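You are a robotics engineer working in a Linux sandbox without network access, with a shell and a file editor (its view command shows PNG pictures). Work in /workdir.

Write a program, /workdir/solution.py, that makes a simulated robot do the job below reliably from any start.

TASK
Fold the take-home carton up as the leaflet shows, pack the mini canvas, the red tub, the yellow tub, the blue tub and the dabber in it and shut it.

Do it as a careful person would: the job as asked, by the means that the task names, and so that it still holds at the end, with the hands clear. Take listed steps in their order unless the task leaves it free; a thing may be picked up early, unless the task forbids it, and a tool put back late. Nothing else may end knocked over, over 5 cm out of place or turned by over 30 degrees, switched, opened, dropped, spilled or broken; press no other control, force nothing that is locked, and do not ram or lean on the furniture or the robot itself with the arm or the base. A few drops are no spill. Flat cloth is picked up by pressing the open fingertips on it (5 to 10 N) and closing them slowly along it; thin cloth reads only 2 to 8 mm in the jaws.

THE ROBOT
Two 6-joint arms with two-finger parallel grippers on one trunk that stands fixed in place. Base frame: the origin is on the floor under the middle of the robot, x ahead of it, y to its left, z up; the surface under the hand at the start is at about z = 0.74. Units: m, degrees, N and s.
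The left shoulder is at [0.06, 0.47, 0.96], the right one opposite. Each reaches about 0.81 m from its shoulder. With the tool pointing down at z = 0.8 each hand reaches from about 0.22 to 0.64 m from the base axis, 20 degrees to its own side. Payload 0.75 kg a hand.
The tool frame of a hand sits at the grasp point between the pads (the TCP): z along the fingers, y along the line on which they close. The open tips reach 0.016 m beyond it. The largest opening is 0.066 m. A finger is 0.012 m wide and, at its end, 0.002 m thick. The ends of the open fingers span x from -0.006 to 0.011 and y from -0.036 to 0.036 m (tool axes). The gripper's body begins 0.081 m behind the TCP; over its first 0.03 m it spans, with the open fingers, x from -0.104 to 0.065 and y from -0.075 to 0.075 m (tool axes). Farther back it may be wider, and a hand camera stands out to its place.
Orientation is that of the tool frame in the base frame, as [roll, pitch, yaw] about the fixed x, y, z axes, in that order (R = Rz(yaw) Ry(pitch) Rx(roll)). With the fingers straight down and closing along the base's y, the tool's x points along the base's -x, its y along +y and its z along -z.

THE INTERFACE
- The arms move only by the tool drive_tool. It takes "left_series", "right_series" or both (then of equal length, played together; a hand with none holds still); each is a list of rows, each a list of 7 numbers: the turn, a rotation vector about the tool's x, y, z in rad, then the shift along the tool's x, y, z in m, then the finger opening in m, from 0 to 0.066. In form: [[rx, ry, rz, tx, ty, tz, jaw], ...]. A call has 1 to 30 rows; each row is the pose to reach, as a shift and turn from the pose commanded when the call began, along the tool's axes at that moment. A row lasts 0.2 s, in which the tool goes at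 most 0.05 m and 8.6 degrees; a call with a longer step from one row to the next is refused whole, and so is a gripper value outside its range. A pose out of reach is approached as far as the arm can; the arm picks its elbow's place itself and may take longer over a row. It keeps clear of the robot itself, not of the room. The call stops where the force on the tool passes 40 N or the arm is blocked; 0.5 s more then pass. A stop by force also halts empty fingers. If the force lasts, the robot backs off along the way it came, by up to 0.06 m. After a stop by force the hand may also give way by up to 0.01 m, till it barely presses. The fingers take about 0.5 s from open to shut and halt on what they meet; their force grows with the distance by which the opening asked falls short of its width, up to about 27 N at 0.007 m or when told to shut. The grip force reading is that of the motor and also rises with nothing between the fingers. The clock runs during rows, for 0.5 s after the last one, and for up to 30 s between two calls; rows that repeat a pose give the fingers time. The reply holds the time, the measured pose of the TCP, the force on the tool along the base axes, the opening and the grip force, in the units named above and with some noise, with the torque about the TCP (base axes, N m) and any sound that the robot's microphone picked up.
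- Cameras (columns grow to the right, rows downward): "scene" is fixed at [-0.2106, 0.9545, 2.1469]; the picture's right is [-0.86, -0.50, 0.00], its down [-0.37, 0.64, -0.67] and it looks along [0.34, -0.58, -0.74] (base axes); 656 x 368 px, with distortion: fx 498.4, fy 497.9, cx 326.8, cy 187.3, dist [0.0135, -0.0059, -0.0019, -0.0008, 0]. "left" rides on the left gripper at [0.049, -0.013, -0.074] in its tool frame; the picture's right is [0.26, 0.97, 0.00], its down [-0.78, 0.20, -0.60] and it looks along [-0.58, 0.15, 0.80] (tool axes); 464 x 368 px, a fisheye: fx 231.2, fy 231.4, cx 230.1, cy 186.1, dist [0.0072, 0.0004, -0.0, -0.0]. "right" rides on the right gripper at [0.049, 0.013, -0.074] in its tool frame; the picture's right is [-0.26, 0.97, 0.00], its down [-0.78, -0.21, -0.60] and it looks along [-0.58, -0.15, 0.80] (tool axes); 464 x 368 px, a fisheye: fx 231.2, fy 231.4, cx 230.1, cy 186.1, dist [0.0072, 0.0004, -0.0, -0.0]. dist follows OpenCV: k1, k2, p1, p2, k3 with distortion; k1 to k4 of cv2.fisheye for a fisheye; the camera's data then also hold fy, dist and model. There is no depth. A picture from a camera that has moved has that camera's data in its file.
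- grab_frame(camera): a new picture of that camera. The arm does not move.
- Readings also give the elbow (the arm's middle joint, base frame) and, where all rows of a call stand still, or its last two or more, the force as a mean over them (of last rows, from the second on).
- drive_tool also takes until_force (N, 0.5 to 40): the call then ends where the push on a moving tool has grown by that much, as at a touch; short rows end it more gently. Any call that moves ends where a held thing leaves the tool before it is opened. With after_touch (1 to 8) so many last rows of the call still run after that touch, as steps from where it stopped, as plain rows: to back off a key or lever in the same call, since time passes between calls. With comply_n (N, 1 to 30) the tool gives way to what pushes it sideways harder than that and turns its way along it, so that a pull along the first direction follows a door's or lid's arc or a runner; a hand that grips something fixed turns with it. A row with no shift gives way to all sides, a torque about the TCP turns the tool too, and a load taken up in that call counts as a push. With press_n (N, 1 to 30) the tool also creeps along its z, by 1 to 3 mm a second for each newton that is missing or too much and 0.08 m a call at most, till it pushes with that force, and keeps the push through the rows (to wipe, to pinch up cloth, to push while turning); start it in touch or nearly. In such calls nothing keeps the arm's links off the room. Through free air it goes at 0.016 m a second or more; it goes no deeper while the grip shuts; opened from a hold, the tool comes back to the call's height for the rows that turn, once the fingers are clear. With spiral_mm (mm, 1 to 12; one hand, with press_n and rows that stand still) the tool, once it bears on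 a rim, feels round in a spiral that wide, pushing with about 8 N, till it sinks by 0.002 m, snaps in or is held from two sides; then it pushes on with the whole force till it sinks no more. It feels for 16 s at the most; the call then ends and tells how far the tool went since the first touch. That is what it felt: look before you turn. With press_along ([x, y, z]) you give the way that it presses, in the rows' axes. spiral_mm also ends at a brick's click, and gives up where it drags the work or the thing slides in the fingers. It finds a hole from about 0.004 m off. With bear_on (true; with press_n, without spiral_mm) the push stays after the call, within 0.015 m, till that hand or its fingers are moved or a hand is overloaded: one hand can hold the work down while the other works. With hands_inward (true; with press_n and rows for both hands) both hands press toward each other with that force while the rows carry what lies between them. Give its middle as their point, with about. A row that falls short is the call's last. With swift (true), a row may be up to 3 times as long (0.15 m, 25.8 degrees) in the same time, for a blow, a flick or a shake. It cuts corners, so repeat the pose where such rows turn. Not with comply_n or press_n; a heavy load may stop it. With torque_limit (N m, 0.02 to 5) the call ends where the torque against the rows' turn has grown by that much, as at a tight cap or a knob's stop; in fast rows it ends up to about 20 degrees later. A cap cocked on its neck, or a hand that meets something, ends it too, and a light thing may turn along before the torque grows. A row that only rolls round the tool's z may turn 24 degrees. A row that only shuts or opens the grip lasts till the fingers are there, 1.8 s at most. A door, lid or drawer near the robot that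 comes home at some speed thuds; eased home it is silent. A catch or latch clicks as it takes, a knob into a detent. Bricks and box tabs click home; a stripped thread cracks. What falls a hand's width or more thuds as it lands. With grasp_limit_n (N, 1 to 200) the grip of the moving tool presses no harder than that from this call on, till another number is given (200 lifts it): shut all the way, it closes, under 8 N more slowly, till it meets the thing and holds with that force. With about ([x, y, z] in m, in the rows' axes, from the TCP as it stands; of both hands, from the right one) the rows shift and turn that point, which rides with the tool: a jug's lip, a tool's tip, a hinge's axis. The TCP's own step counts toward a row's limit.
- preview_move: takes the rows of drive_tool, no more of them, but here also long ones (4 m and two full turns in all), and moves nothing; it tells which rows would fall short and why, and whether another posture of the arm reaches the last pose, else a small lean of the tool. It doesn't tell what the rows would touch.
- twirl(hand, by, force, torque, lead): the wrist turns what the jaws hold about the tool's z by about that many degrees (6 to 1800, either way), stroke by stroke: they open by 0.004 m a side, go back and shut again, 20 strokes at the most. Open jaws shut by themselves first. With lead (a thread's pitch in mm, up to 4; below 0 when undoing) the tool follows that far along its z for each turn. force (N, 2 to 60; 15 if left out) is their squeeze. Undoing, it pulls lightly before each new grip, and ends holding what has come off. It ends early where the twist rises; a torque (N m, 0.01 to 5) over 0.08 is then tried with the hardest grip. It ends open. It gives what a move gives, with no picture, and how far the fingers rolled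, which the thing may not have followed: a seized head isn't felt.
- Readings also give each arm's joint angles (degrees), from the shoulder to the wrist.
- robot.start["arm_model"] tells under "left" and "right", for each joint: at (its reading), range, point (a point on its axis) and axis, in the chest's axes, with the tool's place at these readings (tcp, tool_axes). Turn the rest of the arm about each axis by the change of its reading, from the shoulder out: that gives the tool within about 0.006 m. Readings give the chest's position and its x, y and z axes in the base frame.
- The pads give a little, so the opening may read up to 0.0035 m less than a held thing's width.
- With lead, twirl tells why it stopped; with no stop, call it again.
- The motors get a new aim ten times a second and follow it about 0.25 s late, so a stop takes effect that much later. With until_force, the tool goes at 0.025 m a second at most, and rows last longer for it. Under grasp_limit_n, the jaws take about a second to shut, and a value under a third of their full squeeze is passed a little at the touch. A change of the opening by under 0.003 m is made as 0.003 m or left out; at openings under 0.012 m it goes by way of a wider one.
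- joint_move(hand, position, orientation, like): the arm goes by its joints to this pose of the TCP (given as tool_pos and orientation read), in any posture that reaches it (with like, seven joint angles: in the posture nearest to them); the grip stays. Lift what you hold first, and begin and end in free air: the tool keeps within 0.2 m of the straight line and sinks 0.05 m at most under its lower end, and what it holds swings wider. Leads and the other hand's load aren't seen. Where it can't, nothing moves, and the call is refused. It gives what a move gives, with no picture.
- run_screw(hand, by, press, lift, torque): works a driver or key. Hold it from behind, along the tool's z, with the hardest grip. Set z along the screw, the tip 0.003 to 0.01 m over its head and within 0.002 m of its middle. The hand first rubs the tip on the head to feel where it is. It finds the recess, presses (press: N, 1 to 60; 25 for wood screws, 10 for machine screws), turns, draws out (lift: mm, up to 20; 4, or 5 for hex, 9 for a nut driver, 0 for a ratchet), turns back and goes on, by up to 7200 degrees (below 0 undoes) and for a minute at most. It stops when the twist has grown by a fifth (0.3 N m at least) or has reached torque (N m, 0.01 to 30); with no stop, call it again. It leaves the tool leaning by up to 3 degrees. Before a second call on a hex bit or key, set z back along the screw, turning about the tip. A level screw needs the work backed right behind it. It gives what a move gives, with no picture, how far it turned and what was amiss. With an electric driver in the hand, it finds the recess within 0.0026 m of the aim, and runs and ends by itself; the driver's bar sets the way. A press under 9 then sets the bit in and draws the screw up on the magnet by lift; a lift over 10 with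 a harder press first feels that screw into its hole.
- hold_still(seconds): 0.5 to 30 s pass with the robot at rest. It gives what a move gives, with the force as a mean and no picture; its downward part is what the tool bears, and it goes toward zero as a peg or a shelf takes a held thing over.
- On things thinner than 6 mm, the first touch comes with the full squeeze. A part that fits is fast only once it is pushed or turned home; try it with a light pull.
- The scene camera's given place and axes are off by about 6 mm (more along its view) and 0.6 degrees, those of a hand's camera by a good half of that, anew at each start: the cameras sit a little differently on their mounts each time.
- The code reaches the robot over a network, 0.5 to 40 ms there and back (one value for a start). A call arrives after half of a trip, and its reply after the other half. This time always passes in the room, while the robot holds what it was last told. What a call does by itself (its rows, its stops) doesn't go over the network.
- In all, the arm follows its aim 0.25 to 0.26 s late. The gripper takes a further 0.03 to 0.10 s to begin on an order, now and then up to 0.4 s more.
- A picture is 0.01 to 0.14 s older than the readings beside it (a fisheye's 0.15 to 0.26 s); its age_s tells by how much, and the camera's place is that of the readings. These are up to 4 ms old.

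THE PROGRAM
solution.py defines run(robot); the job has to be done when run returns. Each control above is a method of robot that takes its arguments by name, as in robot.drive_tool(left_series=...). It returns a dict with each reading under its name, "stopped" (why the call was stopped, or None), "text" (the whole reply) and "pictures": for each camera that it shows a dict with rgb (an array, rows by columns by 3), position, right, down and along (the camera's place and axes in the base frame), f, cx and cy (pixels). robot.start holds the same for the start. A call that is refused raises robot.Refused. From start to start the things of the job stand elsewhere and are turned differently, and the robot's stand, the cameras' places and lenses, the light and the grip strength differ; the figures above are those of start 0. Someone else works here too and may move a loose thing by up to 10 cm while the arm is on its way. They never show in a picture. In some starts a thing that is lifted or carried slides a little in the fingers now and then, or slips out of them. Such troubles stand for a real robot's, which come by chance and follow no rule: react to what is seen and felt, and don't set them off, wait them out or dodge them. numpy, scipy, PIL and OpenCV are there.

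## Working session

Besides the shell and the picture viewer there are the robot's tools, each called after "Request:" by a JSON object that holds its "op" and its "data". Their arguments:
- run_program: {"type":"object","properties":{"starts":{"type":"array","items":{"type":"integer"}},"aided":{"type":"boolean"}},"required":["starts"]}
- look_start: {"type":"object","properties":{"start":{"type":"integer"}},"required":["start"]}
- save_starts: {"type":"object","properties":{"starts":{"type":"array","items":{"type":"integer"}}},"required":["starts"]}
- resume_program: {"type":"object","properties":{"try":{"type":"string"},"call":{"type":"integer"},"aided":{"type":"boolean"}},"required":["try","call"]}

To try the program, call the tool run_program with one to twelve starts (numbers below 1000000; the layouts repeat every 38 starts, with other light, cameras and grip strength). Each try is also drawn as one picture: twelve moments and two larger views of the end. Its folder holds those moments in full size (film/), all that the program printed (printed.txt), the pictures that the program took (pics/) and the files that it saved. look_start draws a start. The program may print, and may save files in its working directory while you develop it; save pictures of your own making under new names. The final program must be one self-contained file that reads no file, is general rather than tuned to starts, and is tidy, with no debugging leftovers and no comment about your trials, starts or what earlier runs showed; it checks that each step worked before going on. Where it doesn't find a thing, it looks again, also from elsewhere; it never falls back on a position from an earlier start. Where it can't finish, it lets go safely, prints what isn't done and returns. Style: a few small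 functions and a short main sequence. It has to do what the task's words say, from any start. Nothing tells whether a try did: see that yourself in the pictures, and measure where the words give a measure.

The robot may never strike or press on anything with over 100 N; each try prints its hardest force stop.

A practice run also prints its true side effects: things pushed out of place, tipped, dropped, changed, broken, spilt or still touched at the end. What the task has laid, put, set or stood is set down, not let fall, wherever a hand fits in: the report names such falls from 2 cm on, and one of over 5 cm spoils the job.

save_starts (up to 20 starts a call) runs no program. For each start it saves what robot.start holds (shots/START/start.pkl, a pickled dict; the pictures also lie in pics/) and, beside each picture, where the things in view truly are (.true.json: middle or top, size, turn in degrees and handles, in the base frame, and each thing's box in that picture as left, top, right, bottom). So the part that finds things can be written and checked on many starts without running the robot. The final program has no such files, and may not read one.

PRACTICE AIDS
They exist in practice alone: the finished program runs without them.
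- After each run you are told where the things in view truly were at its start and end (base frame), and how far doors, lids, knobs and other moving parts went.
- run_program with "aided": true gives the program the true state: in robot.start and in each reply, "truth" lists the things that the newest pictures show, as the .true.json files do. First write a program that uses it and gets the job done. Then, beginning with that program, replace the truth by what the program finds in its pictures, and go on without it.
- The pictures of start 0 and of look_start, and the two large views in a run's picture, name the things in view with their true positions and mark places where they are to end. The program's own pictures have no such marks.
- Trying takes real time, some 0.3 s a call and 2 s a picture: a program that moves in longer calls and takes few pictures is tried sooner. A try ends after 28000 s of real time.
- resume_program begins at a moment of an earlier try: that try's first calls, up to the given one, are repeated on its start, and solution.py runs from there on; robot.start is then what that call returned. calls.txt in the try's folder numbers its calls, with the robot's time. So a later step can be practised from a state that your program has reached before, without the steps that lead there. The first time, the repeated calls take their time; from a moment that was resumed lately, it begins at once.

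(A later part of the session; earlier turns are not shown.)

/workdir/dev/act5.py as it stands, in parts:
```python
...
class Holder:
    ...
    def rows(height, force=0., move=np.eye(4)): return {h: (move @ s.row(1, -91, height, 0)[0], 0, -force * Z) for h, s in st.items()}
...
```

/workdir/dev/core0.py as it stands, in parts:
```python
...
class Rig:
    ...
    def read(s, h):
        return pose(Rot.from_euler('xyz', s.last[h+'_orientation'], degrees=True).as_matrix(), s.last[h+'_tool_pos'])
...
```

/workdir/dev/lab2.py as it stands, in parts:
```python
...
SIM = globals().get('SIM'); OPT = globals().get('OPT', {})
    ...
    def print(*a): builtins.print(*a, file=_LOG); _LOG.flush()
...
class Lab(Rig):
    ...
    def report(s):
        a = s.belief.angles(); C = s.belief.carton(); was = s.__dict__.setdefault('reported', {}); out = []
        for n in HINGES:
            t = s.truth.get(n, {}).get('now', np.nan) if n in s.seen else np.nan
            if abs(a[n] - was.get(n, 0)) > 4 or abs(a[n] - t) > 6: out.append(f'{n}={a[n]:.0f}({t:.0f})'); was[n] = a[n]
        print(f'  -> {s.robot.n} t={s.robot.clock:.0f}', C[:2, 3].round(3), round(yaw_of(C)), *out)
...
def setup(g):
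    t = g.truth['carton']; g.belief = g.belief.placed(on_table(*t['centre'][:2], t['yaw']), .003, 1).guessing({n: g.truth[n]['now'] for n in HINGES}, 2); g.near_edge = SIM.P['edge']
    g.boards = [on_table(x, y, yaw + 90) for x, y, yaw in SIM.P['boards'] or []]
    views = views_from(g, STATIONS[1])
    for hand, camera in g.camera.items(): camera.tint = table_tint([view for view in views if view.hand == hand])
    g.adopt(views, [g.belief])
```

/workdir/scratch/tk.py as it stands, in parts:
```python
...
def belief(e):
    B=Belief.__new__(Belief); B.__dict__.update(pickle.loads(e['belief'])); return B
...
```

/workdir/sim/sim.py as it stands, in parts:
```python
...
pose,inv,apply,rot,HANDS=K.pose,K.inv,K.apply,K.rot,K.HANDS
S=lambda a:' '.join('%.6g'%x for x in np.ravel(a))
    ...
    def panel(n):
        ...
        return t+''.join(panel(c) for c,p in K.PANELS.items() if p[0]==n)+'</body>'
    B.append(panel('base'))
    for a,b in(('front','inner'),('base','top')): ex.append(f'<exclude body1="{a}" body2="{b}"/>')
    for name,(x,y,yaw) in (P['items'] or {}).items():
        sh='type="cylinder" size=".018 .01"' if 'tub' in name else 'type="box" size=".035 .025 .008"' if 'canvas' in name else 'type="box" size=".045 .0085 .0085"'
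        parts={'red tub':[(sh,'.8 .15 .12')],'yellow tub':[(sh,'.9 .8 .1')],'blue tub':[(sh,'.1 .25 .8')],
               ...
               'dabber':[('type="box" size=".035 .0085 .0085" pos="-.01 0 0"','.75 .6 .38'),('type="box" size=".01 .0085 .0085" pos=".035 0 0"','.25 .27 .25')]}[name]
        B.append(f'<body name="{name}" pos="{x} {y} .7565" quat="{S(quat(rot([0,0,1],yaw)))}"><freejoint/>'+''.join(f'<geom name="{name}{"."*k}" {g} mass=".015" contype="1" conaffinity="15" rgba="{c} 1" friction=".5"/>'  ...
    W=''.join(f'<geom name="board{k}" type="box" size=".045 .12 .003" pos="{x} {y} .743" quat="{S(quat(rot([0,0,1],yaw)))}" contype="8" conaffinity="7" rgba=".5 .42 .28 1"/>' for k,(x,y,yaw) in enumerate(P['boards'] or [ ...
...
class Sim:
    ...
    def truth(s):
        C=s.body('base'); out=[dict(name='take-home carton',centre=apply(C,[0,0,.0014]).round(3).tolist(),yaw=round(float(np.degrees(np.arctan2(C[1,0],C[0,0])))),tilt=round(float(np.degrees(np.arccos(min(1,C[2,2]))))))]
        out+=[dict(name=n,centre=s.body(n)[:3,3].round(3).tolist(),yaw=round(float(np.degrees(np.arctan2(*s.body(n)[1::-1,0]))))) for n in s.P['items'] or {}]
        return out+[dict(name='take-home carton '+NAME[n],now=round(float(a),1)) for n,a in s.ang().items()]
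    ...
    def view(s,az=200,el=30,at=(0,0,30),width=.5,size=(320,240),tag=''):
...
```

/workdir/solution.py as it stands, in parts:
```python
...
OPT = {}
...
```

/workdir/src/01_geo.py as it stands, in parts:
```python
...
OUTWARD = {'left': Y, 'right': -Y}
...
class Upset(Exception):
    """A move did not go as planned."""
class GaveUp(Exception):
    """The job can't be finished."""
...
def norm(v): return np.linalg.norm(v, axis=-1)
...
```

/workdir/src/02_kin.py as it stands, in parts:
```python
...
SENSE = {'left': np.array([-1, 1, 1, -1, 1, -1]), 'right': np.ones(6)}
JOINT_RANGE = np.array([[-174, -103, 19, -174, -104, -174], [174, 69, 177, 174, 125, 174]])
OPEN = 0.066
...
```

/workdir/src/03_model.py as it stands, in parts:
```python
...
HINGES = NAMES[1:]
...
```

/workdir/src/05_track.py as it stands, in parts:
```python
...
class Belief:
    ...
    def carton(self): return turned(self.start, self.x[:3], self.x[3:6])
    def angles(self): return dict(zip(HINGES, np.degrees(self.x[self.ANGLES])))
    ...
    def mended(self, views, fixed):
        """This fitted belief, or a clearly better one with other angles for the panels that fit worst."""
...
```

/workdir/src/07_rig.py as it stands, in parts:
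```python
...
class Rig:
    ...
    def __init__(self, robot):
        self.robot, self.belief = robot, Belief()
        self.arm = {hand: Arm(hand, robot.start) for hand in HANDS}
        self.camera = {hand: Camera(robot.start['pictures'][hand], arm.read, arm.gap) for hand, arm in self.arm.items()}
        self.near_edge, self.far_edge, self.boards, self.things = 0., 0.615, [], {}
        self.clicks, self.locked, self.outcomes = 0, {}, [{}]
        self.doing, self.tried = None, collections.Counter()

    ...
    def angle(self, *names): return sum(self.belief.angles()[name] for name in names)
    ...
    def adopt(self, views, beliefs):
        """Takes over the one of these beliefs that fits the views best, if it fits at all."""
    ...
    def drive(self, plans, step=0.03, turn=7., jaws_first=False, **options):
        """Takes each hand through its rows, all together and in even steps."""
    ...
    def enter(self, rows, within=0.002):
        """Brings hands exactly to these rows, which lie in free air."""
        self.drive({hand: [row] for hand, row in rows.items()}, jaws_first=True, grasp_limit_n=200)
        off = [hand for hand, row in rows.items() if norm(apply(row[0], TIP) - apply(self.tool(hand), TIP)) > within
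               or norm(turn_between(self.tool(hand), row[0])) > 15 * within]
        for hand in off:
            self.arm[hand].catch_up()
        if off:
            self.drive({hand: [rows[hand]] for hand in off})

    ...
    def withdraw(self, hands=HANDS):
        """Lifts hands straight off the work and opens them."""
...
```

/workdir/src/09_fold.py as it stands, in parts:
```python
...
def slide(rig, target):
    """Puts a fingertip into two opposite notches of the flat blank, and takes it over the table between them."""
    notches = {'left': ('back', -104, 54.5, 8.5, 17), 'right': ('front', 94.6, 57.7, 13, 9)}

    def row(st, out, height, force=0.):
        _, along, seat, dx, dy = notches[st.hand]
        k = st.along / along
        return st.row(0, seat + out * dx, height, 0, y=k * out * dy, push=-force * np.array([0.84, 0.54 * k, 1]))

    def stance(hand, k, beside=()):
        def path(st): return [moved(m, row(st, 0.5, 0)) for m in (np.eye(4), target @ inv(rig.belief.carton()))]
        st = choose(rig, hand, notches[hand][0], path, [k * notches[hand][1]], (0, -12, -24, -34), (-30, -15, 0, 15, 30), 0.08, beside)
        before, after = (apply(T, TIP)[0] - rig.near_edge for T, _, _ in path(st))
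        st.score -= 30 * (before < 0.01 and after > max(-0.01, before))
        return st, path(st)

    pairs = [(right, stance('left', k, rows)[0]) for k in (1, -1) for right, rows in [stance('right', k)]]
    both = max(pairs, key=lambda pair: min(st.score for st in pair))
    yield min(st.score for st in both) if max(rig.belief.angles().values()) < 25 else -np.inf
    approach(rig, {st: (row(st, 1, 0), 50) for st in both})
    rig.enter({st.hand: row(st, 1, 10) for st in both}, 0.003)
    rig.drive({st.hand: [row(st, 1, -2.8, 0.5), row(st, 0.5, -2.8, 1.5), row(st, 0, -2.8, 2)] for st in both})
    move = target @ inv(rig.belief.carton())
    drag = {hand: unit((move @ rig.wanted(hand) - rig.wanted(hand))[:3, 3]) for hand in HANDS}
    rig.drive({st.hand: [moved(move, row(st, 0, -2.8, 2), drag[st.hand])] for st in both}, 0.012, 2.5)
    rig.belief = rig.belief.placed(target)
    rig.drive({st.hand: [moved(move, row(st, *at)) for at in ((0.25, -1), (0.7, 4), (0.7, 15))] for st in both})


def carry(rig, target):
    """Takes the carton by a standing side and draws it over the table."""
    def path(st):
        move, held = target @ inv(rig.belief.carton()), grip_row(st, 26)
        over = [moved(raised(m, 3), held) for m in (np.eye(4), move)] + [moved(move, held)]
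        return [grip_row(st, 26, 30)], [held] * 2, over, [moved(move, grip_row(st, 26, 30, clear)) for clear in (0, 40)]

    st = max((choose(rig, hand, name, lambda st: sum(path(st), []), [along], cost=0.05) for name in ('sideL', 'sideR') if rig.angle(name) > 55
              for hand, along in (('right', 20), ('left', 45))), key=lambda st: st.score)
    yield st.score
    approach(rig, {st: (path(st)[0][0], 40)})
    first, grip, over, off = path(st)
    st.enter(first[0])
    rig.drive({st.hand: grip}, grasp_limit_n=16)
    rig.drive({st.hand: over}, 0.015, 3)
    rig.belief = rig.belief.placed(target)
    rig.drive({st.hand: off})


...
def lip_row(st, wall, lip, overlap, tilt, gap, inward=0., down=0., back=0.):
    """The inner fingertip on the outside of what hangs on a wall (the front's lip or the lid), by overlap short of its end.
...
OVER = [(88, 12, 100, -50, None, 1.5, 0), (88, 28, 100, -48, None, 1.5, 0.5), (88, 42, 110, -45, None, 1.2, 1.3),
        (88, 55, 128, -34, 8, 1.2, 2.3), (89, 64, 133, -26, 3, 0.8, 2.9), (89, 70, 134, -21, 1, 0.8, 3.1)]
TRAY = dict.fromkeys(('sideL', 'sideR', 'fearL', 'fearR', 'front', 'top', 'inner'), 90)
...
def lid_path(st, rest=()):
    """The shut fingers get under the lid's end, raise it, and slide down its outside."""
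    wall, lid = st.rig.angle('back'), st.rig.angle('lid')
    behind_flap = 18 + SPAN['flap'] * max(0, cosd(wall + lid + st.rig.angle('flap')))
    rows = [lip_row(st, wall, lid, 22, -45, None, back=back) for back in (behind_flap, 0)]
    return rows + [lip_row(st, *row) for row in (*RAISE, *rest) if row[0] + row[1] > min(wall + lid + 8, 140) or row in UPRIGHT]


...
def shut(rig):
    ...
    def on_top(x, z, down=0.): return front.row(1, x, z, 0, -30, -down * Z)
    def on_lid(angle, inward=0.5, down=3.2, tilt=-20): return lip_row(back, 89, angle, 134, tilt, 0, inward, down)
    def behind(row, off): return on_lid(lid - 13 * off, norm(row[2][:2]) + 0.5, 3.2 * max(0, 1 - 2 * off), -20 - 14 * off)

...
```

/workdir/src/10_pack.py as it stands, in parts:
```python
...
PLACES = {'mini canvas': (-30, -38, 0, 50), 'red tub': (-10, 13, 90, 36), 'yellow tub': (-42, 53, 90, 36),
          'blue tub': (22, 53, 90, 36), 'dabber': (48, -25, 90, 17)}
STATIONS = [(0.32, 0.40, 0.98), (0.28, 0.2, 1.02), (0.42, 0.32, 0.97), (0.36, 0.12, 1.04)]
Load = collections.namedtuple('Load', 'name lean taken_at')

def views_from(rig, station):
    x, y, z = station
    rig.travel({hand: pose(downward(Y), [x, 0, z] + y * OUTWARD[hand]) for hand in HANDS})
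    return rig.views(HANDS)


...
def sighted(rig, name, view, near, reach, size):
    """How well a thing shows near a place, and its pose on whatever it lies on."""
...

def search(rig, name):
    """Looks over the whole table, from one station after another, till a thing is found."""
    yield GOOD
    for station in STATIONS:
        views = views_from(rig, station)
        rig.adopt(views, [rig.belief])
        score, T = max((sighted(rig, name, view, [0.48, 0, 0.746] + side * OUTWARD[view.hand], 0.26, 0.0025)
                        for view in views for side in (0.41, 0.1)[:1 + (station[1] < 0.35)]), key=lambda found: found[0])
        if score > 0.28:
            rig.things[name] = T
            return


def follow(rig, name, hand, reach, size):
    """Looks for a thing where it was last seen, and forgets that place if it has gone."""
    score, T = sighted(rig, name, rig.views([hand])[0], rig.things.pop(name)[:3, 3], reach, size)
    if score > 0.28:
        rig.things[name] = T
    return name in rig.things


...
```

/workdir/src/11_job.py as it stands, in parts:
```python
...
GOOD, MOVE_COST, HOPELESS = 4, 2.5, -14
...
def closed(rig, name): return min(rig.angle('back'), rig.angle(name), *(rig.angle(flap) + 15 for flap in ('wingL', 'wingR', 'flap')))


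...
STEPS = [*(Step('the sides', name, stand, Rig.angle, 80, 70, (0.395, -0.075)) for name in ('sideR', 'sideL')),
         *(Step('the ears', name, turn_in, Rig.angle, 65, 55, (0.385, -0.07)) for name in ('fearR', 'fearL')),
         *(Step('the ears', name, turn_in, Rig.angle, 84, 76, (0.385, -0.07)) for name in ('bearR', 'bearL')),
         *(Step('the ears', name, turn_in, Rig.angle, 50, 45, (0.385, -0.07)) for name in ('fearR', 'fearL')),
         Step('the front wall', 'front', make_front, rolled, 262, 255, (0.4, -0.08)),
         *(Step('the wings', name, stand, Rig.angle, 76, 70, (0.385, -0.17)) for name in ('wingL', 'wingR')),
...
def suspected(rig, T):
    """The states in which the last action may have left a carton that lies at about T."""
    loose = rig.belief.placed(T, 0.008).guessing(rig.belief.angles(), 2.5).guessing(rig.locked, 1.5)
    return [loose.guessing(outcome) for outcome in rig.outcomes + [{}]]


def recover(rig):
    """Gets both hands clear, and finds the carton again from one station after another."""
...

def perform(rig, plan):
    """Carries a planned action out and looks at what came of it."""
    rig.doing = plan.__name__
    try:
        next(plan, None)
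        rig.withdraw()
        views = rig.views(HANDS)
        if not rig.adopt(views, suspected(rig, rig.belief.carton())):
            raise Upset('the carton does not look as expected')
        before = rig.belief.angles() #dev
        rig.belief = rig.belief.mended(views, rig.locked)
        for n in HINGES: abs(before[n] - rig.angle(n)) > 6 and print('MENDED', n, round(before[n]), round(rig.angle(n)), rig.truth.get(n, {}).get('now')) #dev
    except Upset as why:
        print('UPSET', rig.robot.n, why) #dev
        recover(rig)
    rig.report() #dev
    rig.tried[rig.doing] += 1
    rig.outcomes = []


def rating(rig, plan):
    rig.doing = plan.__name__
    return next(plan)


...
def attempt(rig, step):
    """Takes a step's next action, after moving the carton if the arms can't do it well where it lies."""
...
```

```bash
cd /workdir; python3 - <<'E'
p='src/07_rig.py'; s=open(p).read()
s=s.replace("""        self.drive({hand: [row] for hand, row in rows.items()}, jaws_first=True, grasp_limit_n=200)
""","""        grip = {} if any(self.arm[hand].load for hand in rows) else dict(grasp_limit_n=200)
        self.drive({hand: [row] for hand, row in rows.items()}, jaws_first=True, **grip)
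""").replace("self.outcomes = 0, {}, [{}]","self.outcomes = 0, {}, []")
open(p,'w').write(s)
p='src/09_fold.py'; s=open(p).read()
s=s.replace("""    rig.enter({st.hand: row(st, 1, 10) for st in both}, 0.003)
""","""    rig.enter({st.hand: row(st, 1, 10) for st in both}, 0.003)
    rig.outcomes = [{}]
""").replace("""    st.enter(first[0])
    rig.drive({st.hand: grip}, grasp_limit_n=16)""","""    st.enter(first[0])
    rig.outcomes = [{}]
    rig.drive({st.hand: grip}, grasp_limit_n=16)""")
open(p,'w').write(s)
p='src/11_job.py'; s=open(p).read()
s=s.replace("for outcome in rig.outcomes + [{}]]","for outcome in (*filter(None, rig.outcomes), {})]")
a=s.index("def perform("); b=s.index("def rating(")
s=s[:a]+'''def review(rig):
    """Lifts the hands off the carton and looks at what has become of it."""
    rig.withdraw()
    views = rig.views(HANDS)
    if not rig.adopt(views, suspected(rig, rig.belief.carton())):
        raise Upset('the carton does not look as expected')
    before = rig.belief.angles() #dev
    rig.belief = rig.belief.mended(views, rig.locked)
    for n in HINGES: abs(before[n] - rig.angle(n)) > 6 and print('MENDED', n, round(before[n]), round(rig.angle(n)), rig.truth.get(n, {}).get('now')) #dev


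def perform(rig, plan):
    rig.doing = plan.__name__
    try:
        next(plan, None)
        if rig.outcomes:
            review(rig)
    except Upset as why:
        print('UPSET', rig.robot.n, why) #dev
        recover(rig)
    rig.report() #dev
    rig.tried[rig.doing] += 1
    rig.outcomes = []


'''+s[b:]
open(p,'w').write(s)
p='src/10_pack.py'; s=open(p).read()
a=s.index("def search("); b=s.index("def follow(")
s=s[:a]+'''def search(rig, name):
    """Looks for all missing things, from one station after another and more and more widely, till this one is found."""
    yield GOOD
    for station in STATIONS * 2:
        views = views_from(rig, station)
        rig.adopt(views, [rig.belief])
        areas = [(view, [0.48, 0, 0.746] + side * OUTWARD[view.hand]) for view in views for side in (0.41, 0.1)[:1 + (station[1] < 0.35)]]
        for thing in [thing for thing in PLACES if thing not in rig.things]:
            score, T = max((sighted(rig, thing, view, near, 0.26, 0.0025) for view, near in areas), key=lambda found: found[0])
            if score > CONVINCING:
                rig.things[thing] = T
        if name in rig.things:
            return
    raise GaveUp(f'the {name} is nowhere to be seen')


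'''+s[b:]
s=s.replace("    if score > 0.28:\n        rig.things[name] = T\n    return","    if score > CONVINCING:\n        rig.things[name] = T\n    return").replace("Load = coll","CONVINCING = 0.28\nLoad = coll")
open(p,'w').write(s)
p='sim/sim.py'; s=open(p).read()
s=s.replace("""sh='type="cylinder" size=".018 .01"' if""","""sh='type="mesh" mesh="tub"' if""")
s=s.replace("    B.append(panel('base'))\n","    B.append(panel('base')); A.append(f'<mesh name=\"tub\" vertex=\"{S([(.018*np.cos(a),.018*np.sin(a),z) for a in np.arange(24)*np.pi/12 for z in (-.01,.01)])}\"/>')\n")
s=s.replace("""yaw)))}"><freejoint/>'+""","""yaw)))}"><joint type="free" armature="1e-5" damping="1e-4"/>'+""")
open(p,'w').write(s)
E
timeout 500 python3 -u sim/go.py - "**layout(8),off=1,mu_f=.7,mu_c=.45,cols=3,resume='a511',opts=dict(log=1)" > scratch/o.txt 2>&1; cut -c1-200 scratch/o.txt | grep -v -e "^==" -e "-0.0[0-9] \[" | head -120
```

```text
ACT mini canvas search 4
 see 514 lr 0.82 0.00x0 0.82x45 flap+5
 sighted mini canvas 0.65 [ 0.4875 -0.355   0.746 ] 96 true [0.491, -0.358, 0.754] 94
 sighted red tub 0.65 [0.34  0.435 0.746] 0 true [0.341, 0.435, 0.756] -110
 sighted yellow tub 0.74 [0.4125 0.41   0.746 ] 0 true [0.408, 0.411, 0.756] -70
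 sighted blue tub 0.78 [0.48  0.385 0.746] 0 true [0.476, 0.386, 0.756] -30
 sighted dabber 0.67 [ 0.6125 -0.35    0.746 ] -174 true [0.606, -0.355, 0.754] -176
  -> 514 t=498 [ 0.385 -0.082] 0
ACT mini canvas pick 14.4
 pick mini canvas right lean 0 take 13.6 put 14.4
 sighted mini canvas 0.75 [ 0.4895 -0.355   0.746 ] 96 true [0.491, -0.358, 0.754] 94
 sighted mini canvas 0.77 [ 0.4895 -0.356   0.746 ] 96 true [0.491, -0.358, 0.754] 94
 #521 grip | r [101 -275  8] e[-1 -0 -1] F[0 1 5] gap 49.9/14 | back=41 lid=-4 | [0.386, -0.082, 0.741] 1 0
  -> 522 t=505 [ 0.385 -0.082] 0
ACT mini canvas place 4
 see 525 lr 0.76 0.00x0 0.76x144 flap+5
 #528 down | r [-31 -39  4] e[-0 -1 0] F[-0 -1 7] gap 49.8/14 | | [0.386, -0.082, 0.741] 1 0
 sighted mini canvas 0.78 [ 0.3557 -0.1237  0.7428] 180 true [0.356, -0.123, 0.751] 180
  -> 531 t=512 [ 0.385 -0.082] 0
DONE mini canvas 512
ACT red tub pick 7.2
 pick red tub left lean -27 take 11.8 put 9.9
 sighted red tub 0.78 [0.342 0.435 0.746] 0 true [0.341, 0.435, 0.756] -110
 sighted red tub 0.78 [0.343 0.434 0.746] 0 true [0.341, 0.435, 0.756] -110
 #538 grip | l [-37 513  8] e[-2 -1 -1] F[-2 2 9] gap 35.3/14 | | [0.386, -0.084, 0.741] 1 0
  -> 539 t=520 [ 0.385 -0.082] 0
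ACT red tub place 4
 see 542 rl 0.88 0.88x48 0.88x140 flap+5
 #545 down | l [-11  0 21] e[-1 -9 16] F[-5 8 12] gap 35.4/14 | | [0.386, -0.084, 0.741] 1 0
 sighted red tub 0.73 [ 0.3742 -0.0753  0.7428] 0 true [0.375, -0.07, 0.761] 180
  -> 548 t=529 [ 0.384 -0.083] 0
DONE red tub 529
ACT yellow tub pick 10.1
 pick yellow tub left lean -15 take 13.0 put 11.6
 sighted yellow tub 0.78 [0.4065 0.412  0.746 ] 0 true [0.408, 0.411, 0.756] -70
 sighted yellow tub 0.79 [0.4075 0.411  0.746 ] 0 true [0.408, 0.411, 0.756] -70
 #555 grip | l [27 494  8] e[-1 1 -1] F[0 1 6] gap 35.4/14 | | [0.386, -0.084, 0.741] 1 0
  -> 556 t=537 [ 0.384 -0.083] 0
ACT yellow tub place 4
 see 559 rl 0.92 0.89x52 0.92x219 flap+5
 #562 down | l [-41 53  4] e[1 1 -0] F[-1 2 6] gap 35.3/14 | | [0.386, -0.084, 0.741] 1 0
 sighted yellow tub 0.80 [ 0.3431 -0.0327  0.7428] 0 true [0.344, -0.032, 0.753] -97
  -> 565 t=546 [ 0.384 -0.084] 0
DONE yellow tub 546
ACT blue tub pick 9.5
 pick blue tub left lean -15 take 14.6 put 11.0
 sighted blue tub 0.78 [0.474 0.387 0.746] 0 true [0.476, 0.386, 0.756] -30
 sighted blue tub 0.80 [0.475 0.386 0.746] 0 true [0.476, 0.386, 0.756] -30
 #572 grip | l [95 469  8] e[-1 1 -1] F[-0 1 5] gap 35.6/14 | | [0.386, -0.084, 0.741] 1 0
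  -> 573 t=554 [ 0.384 -0.084] 0
ACT blue tub place 4
   !! 574 left hand out of reach: row 9 too far
UPSET 574 a pose was out of reach
 see 580 lr 0.85 0.78x204 0.85x335 
  -> 580 t=563 [ 0.381 -0.083] 0
ACT blue tub place 4
 see 583 rl 0.92 0.87x48 0.92x211 
 #586 down | l [22 48 18] e[-0 -3 14] F[-5 7 13] gap 35.4/14 | | [0.386, -0.084, 0.741] 1 0
 sighted blue tub 0.80 [ 0.4035 -0.0376  0.7428] 0 true [0.407, -0.036, 0.753] 68
  -> 589 t=571 [ 0.382 -0.085] 1
DONE blue tub 571
ACT dabber pick 13.8
 pick dabber right lean 0 take 11.5 put 13.8
 sighted dabber 0.71 [ 0.6045 -0.352   0.746 ] -174 true [0.606, -0.355, 0.754] -176
 sighted dabber 0.60 [ 0.6045 -0.352   0.746 ] -174 true [0.606, -0.355, 0.754] -176
 #597 grip | r [219 -270  9] e[0 -0 0] F[-0 -0 4] gap 16.9/14 | | [0.386, -0.084, 0.741] 1 0
  -> 598 t=580 [ 0.382 -0.085] 1
ACT dabber place 4
 see 601 lr 0.85 0.00x0 0.85x134 mm+8
 #604 down | r [49 -28  4] e[1 -2 0] F[-1 0 6] gap 16.9/14 | | [0.386, -0.084, 0.741] 1 0
 sighted dabber 0.76 [ 0.4267 -0.113   0.7428] -90 true [0.433, -0.119, 0.751] -89
  -> 607 t=588 [ 0.379 -0.087] 0
DONE dabber 588
ACT lid shut 14.2
 stances front r along 0 lean 0 tilt 0 side -1 score 14.2; back l along 0 lean 0 tilt 0 side 1 score 14.3;
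 see 610 rl 0.89 0.85x196 0.89x474 flap+4 mm+7
 #613 shut | l [-1 247 145] e[-1 -1 -0] F[1 -2 -6] gap 0.0/17 | hold 10 | back=46 lid=0 | [0.386, -0.084, 0.741] 1 0
 #614 shut | l [-0 134 198] e[-0 0 -0] F[-5 8 4] gap 0.0/17 | hold 10 | back=74 lid=8 | [0.386, -0.085, 0.741] 1 0
 #615 shut | l [-1 85 130] e[-1 -0 -1] F[-4 8 4] gap 0.0/17 | hold 10 | back=89 lid=9 | [0.385, -0.086, 0.742] 1 0
 #616 shut | l [-1 51 108] e[-1 -1 2] F[-4 8 7] gap 0.0/16 | hold 10 | lid=36 | [0.386, -0.086, 0.741] 1 0
 #617 shut | l [-1 76 62] e[-1 -2 0] F[-3 5 8] gap 53.8/1 | hold 10 | lid=61 | [0.386, -0.086, 0.741] 1 0
 #618 shut | l [-1 74 59] e[-1 -1 -0] F[-3 5 7] gap 51.3/0 | hold 10 | lid=69 | [0.386, -0.086, 0.741] 1 0
 see 620 r 0.93 0.93x147 bearL-5 bearR-5 mm+7
 #621 first | r [-1 -103 115] e[-1 0 -0] F[-5 -5 6] gap 0.0/17 | hold 9 | | [0.386, -0.086, 0.741] 1 0
 #622 tuck | r [-4 -76 78] e[-4 3 1] F[-6 -10  8] gap 0.0/17 | hold 8 | back=88 lid=72 flap=90 bearL=91 wingL=89 bearR=91 | [0.385, -0.079, 0.741] 0 0
 #623 tuck | r [-4 -78 52] e[-4 8 3] F[-0 -2 6] gap 0.0/17 | hold 7 | lid=81 flap=60 | [0.385, -0.061, 0.741] 0 0
 #624 in | r [-5 -77 52] e[-5 9 2] F[-0 -1 5] gap 0.0/17 | hold 18 | back=91 lid=86 flap=44 bearL=94 bearR=95 | [0.385, -0.061, 0.741] 0 0
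 #625 press | r [ 0 -109  70] e[0 -1 -0] F[6 6 -9] gap 0.0/17 | hold 16 | | [0.385, -0.061, 0.741] 0 0
 #626 press | r [-1 -74 97] e[-1 0 -0] F[-5 -5 6] gap 0.0/17 | hold 16 | | [0.385, -0.061, 0.741] 0 0
 #627 press | r [-5 -77 45] e[-5 -3 -7] F[-0 -1 5] gap 0.0/17 | hold 16 | | [0.385, -0.061, 0.741] 0 0
 #628 press | r [-7 -79 40] e[-7 -4 -10] F[-0 -1 9] gap 0.0/16 | hold 16 | flap=46 | [0.385, -0.061, 0.741] 0 0
 #630 left off | l [2 113 132] e[2 3 -0] F[4 -7 -5] gap 56.0/0 | | [0.385, -0.061, 0.741] 0 0
 see 634 lr 0.91 0.84x37 0.91x172 lid+4 flap+4 bearL-5
  -> 634 t=619 [ 0.381 -0.068] -1 back=61(64) lid=60(56) bearL=92(97)
ACT lid shut 13.7
 stances front r along 0 lean -8 tilt 0 side -1 score 13.7; back l along 0 lean 8 tilt 0 side 1 score 13.7;
 see 637 rl 0.68 0.68x299 0.35x97 front+4 back+20 lid-4
 #641 shut | l [-6 28 148] e[-2 -23 41] F[1 -7 21] gap 0.0/14 | hold 10 | back=0 lid=122 flap=80 bearL=150 wingL=107 bearR=149 wingR=108 | [0.383, -0.052, 0.741] 0 0
   !! 642 force
UPSET 642 force
 see 648 lr 0.83 0.77x76 0.83x225 back+84 lid+21 flap+41 bearL-9 bearR-9 mm+16
WRONG 648 {'back': 84, 'lid': 21, 'flap': 41}
  -> 648 t=631 [ 0.379 -0.059] 1 back=94(10) lid=86(65) flap=90(49) bearL=90(98) bearR=90(99)
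DONE lid 631
FINISHED
wall 55.4 peak 42
```

```bash
cd /workdir; sed -i 's/JOINT_RANGE = np.array(\[\[-174, -103, 19,/JOINT_RANGE = np.array([[-174, -103, 22,/' src/02_kin.py; timeout 100 python3 -u sim/go.py - "**layout(8),off=1,mu_f=.7,mu_c=.45,cols=4,resume='a607',opts=dict(log=1,touch=1,view=dict(az=180,el=5,width=.36,at=(0,0,70)))" > scratch/o.txt 2>&1; cut -c1-200 scratch/o.txt | sed -n 12,38p; python3 -c "
import cv2; a=cv2.imread('/workdir/scratch/a.png'); cv2.imwrite('/workdir/scratch/a.png',a[240:240*4])"
```

```text
       l:p>lid[0,-1,-2] r:m>front[0,1,0]
 #617 shut | l [-1 76 62] e[-1 -2 0] F[-3 5 8] gap 53.8/1 | hold 10 | lid=61 | [0.386, -0.086, 0.741] 1 0
       l:m>lid[0,0,-3] r:m>front[0,1,0]
 #618 shut | l [-1 74 59] e[-1 -1 -0] F[-3 5 7] gap 51.3/0 | hold 10 | lid=69 | [0.386, -0.086, 0.741] 1 0
       l:m>lid[0,0,-3] r:m>front[0,1,0]
 see 620 r 0.93 0.93x147 bearL-5 bearR-5 mm+7
== mark 620 over
 #621 first | r [-1 -103 115] e[-1 0 -0] F[-5 -5 6] gap 0.0/17 | hold 9 | | [0.386, -0.086, 0.741] 1 0
       l:m>lid[0,0,-2] top>fearR[0,0,-1]
 #622 tuck | r [-4 -76 78] e[-4 3 1] F[-6 -10  8] gap 0.0/17 | hold 8 | back=88 lid=72 flap=90 bearL=91 wingL=89 bearR=91 | [0.385, -0.079, 0.741] 0 0
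       l:p>lid[0,-2,-1] r:m>flap[0,4,-1] top>fearL[0,0,-1] top>fearR[0,0,-1] wingL>bearL[0,1,-1] wingR>bearR[0,1,-1]
 #623 tuck | r [-4 -78 52] e[-4 8 3] F[-0 -2 6] gap 0.0/17 | hold 7 | lid=81 flap=60 | [0.385, -0.061, 0.741] 0 0
       r:m>flap[0,1,-1] wingL>bearL[0,1,0] wingR>bearR[0,1,0]
 #624 in | r [-5 -77 52] e[-5 9 2] F[-0 -1 5] gap 0.0/17 | hold 18 | back=91 lid=86 flap=44 bearL=94 bearR=95 | [0.385, -0.061, 0.741] 0 0
       l:p>lid[2,-3,-10] top>flap[0,0,1] top>fearL[0,0,-1] top>fearR[0,0,-1] back>bearL[0,-2,0] back>bearR[0,-2,0]
 #625 press | r [ 0 -109  70] e[0 -1 -0] F[6 6 -9] gap 0.0/17 | hold 16 | | [0.385, -0.061, 0.741] 0 0
       l:p>lid[2,0,-10] top>flap[0,0,1] top>fearL[0,0,-1] top>fearR[0,0,-1]
 #626 press | r [-1 -74 97] e[-1 0 -0] F[-5 -5 6] gap 0.0/17 | hold 16 | | [0.385, -0.061, 0.741] 0 0
       l:p>lid[2,0,-10] top>flap[0,0,1] top>fearL[0,0,-1] top>fearR[0,0,-1]
 #627 press | r [-5 -77 45] e[-5 -3 -7] F[-0 -1 5] gap 0.0/17 | hold 16 | | [0.385, -0.061, 0.741] 0 0
       l:p>lid[1,0,-10] top>flap[0,-1,1] top>fearR[0,0,-1]
 #628 press | r [-7 -79 40] e[-7 -4 -10] F[-0 -1 9] gap 0.0/16 | hold 16 | flap=46 | [0.385, -0.061, 0.741] 0 0
       l:p>lid[2,0,-10] r:m>flap[0,1,-4] front>flap[0,-1,1] front>fearL[0,1,0] front>fearR[0,1,0] top>flap[0,-4,4] top>fearL[0,0,-1] top>fearR[0,0,-1] back>bearL[0,-2,0] back>bearR[0,-2,0]
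 #630 left off | l [2 113 132] e[2 3 -0] F[4 -7 -5] gap 56.0/0 | | [0.385, -0.061, 0.741] 0 0
       r:m>flap[0,1,-3] front>flap[0,-1,0] front>fearL[0,1,0] front>fearR[0,1,0] top>flap[0,-4,3] top>fearR[0,0,-1] back>bearL[0,-2,0] back>bearR[0,-2,0]
 see 634 lr 0.91 0.84x37 0.91x172 lid+4 flap+4 bearL-5
  -> 634 t=619 [ 0.381 -0.068] -1 back=61(64) lid=60(56) bearL=92(97)
```

View /workdir/scratch/a.png

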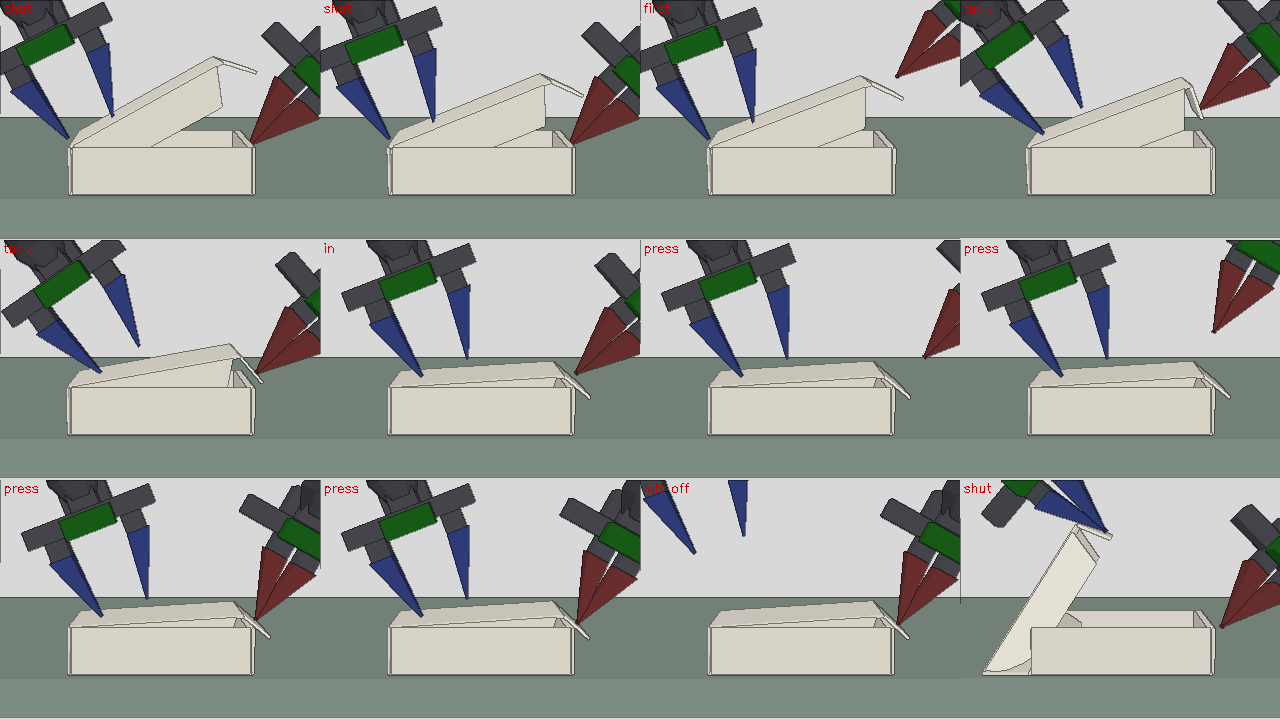

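```bash
cd /workdir; python3 - <<'E'
p='src/09_fold.py'; s=open(p).read()
s=s.replace("(88, 55, 128, -34, 8, 1.2, 2.3), (89, 64, 133, -26, 3, 0.8, 2.9), (89, 70, 134, -21, 1, 0.8, 3.1)]","(88, 55, 130, -43, 8, 1.2, 2.3), (89, 64, 135, -38, 3, 0.8, 2.9), (89, 70, 136, -33, 1, 0.8, 3.1)]")
s=s.replace("def on_lid(angle, inward=0.5, down=3.2, tilt=-20): return lip_row(back, 89, angle, 134, tilt, 0, inward, down)","def on_lid(angle, inward=0.5, down=3.2): return lip_row(back, 89, angle, 136, angle - 103, 0, inward, down)")
s=s.replace("on_lid(lid - 13 * off, norm(row[2][:2]) + 0.5, 3.2 * max(0, 1 - 2 * off), -20 - 14 * off)","on_lid(lid - 11 * off, norm(row[2][:2]) + 0.5, 3.2 * max(0, 1 - 2 * off))")
s=s.replace("""    rows = [lip_row(st, wall, lid, 22, -45, None, back=back) for back in (behind_flap, 0)]
""","""    rows = [lip_row(st, wall, lid, 22 if wall + lid < 80 else 110, -45, None, back=back) for back in (behind_flap, 0)]
""")
open(p,'w').write(s)
E
cat > dev/t_shut.py <<'E'
def main(g):
    setup(g); g.locked = TRAY; step = STEPS[-1]; g.tried.clear()
    for k in range(OPT.get('n', 2)):
        attempt(g, step); print('RESULT', {n: round(SIM.ang()[n]) for n in ('back', 'lid', 'flap', 'wingL', 'wingR')}, round(closed(g, 'lid')))
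        if closed(g, 'lid') > 84: break
E
GREP='^(UPSET|WRONG|MENDED|GAVEUP|ERROR|RESULT|MOVE)|Error|!!' python3 sim/batch.py t_shut "C=(.385,-.085,0),edge=.26,off=1,mu_f=.7,mu_c=.45,fold=dict(TRAY(),wingL=85,wingR=89,flap=46,back=42),opts=dict(log=1)" "seed=0" "seed=1" "seed=2,C=(.4,-.06,10)" "seed=3,mu_t=.3" "seed=4,fold=dict(TRAY(),wingL=76,wingR=78,flap=55,back=42)" "seed=5,fold=dict(TRAY(),wingL=76,wingR=78,flap=55,back=62,lid=55)" "seed=6,C=(.42,-.1,-10),mu_c=.3" "seed=7,sag=0.2"
```

```text
--0 seed=0: t=64 at [ 0.381 -0.027] 0 peak 19 front=90 top=91 inner=91 back=89 lid=93 flap=85 sideL=90 fearL=90 bearL=90 wingL=87 sideR=90 fearR=90 bearR=90 wingR=89
   WRONG 33 {'wingR': -46}
   RESULT {'back': 89, 'lid': 93, 'flap': 85, 'wingL': 87, 'wingR': 89} 58
   WRONG 36 {'wingR': -46}
   WRONG 59 {'mm': 42}
   RESULT {'back': 89, 'lid': 93, 'flap': 85, 'wingL': 87, 'wingR': 89} 89
--1 seed=1: t=36 at [ 0.393 -0.088] 2 peak 19 front=90 top=91 inner=91 back=89 lid=91 flap=88 sideL=90 fearL=90 bearL=90 wingL=87 sideR=90 fearR=90 bearR=90 wingR=89
   RESULT {'back': 89, 'lid': 91, 'flap': 88, 'wingL': 87, 'wingR': 89} 89
--2 seed=2,C=(.4,-.06,10): t=64 at [0.389 0.001] 11 peak 20 front=90 top=91 inner=91 back=89 lid=93 flap=85 sideL=90 fearL=90 bearL=90 wingL=87 sideR=90 fearR=90 bearR=90 wingR=89
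   WRONG 36 {'wingR': -42}
   RESULT {'back': 89, 'lid': 93, 'flap': 85, 'wingL': 87, 'wingR': 89} 62
   WRONG 39 {'wingR': -41}
   WRONG 60 {'mm': 29}
   RESULT {'back': 89, 'lid': 93, 'flap': 85, 'wingL': 87, 'wingR': 89} 87
--3 seed=3,mu_t=.3: t=63 at [ 0.386 -0.019] 0 peak 18 front=90 top=91 inner=91 back=89 lid=93 flap=85 sideL=90 fearL=90 bearL=90 wingL=87 sideR=90 fearR=90 bearR=90 wingR=89
   RESULT {'back': 89, 'lid': 93, 'flap': 85, 'wingL': 87, 'wingR': 89} 84
   WRONG 58 {'mm': 31}
   RESULT {'back': 89, 'lid': 93, 'flap': 85, 'wingL': 87, 'wingR': 89} 90
--4 seed=4,fold=dict(TRAY(),wingL=76,wingR=78,flap=55,back=42): t=78 at [ 0.405 -0.358] 7 peak 29 front=90 top=90 inner=90 back=42 lid=12 flap=55 sideL=90 fearL=90 bearL=89 wingL=76 sideR=90 fearR=90 bearR=89 wingR=78
      !! hits 20 {('left:rail', 'lid'): 0.2}
      !! hits 21 {('left:rail', 'lid'): 0.1}
      !! hits 22 {('left:rail', 'lid'): 0.6}
      !! hits 23 {('left:rail', 'lid'): 0.3}
      !! hits 24 {('left:rail', 'lid'): 0.2}
      !! hits 25 {('left:rail', 'lid'): 0.2}
      !! hits 26 {('left:rail', 'lid'): 0.2}
      !! hits 27 {('left:rail', 'lid'): 0.2}
      !! hits 28 {('left:rail', 'lid'): 0.7}
   UPSET 32 the carton does not look as expected
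   RESULT {'back': 42, 'lid': 12, 'flap': 55, 'wingL': 76, 'wingR': 78} 10
   WRONG 50 {'lid': 24}
   WRONG 52 {'lid': 46}
      !! hits 62 {('left:rail', 'lid'): 4.0}
   UPSET 66 the carton does not look as expected
   RESULT {'back': 42, 'lid': 12, 'flap': 55, 'wingL': 76, 'wingR': 78} 13
--5 seed=5,fold=dict(TRAY(),wingL=76,wingR=78,flap=55,back=62,lid=55): t=50 at [ 0.3   -0.254] 32 peak 40 front=90 top=90 inner=90 back=53 lid=44 flap=60 sideL=90 fearL=90 bearL=89 wingL=76 sideR=90 fearR=90 bearR=89 wingR=78
      !! 13 force
   UPSET 13 force
   RESULT {'back': 62, 'lid': 54, 'flap': 55, 'wingL': 77, 'wingR': 78} 49
      !! hits 36 {('right:rail', 'flap'): 1.7}
      !! hits 37 {('right:rail', 'flap'): 5.8}
      !! hits 41 {('right:rail', 'flap'): 0.6}
      !! hits 42 {('right:rail', 'flap'): 0.6}
   UPSET 44 the carton does not look as expected
      !! hits 45 {('right:rail', 'flap'): 0.7}
      !! hits 46 {('right:rail', 'flap'): 0.6}
      !! hits 47 {('right:rail', 'flap'): 0.6}
      !! hits 48 {('right:rail', 'flap'): 0.7}
      !! hits 51 {('right:rail', 'flap'): 0.7}
   WRONG 53 {'back': 44, 'lid': 36, 'flap': 30, 'wingR': -22, 'mm': 46, 'yaw': -90}
   RESULT {'back': 53, 'lid': 44, 'flap': 60, 'wingL': 76, 'wingR': 78} 71
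      !! hits 54 {('right:rail', 'flap'): 0.7}
--6 seed=6,C=(.42,-.1,-10),mu_c=.3: t=62 at [ 0.425 -0.046] -10 peak 21 front=90 top=91 inner=91 back=89 lid=93 flap=85 sideL=90 fearL=90 bearL=90 wingL=87 sideR=90 fearR=90 bearR=90 wingR=89
   WRONG 31 {'wingL': -52}
   RESULT {'back': 89, 'lid': 93, 'flap': 85, 'wingL': 87, 'wingR': 89} 50
   WRONG 34 {'wingL': -52}
   WRONG 56 {'mm': 46}
   RESULT {'back': 89, 'lid': 93, 'flap': 85, 'wingL': 87, 'wingR': 89} 82
--7 seed=7,sag=0.2: t=65 at [ 0.384 -0.028] 0 peak 18 front=90 top=91 inner=91 back=89 lid=93 flap=85 sideL=90 fearL=90 bearL=90 wingL=87 sideR=90 fearR=90 bearR=90 wingR=89
   WRONG 36 {'wingR': -46}
   RESULT {'back': 89, 'lid': 93, 'flap': 85, 'wingL': 87, 'wingR': 89} 58
   WRONG 39 {'wingR': -47}
   WRONG 61 {'mm': 44}
   RESULT {'back': 89, 'lid': 93, 'flap': 85, 'wingL': 87, 'wingR': 89} 86
```

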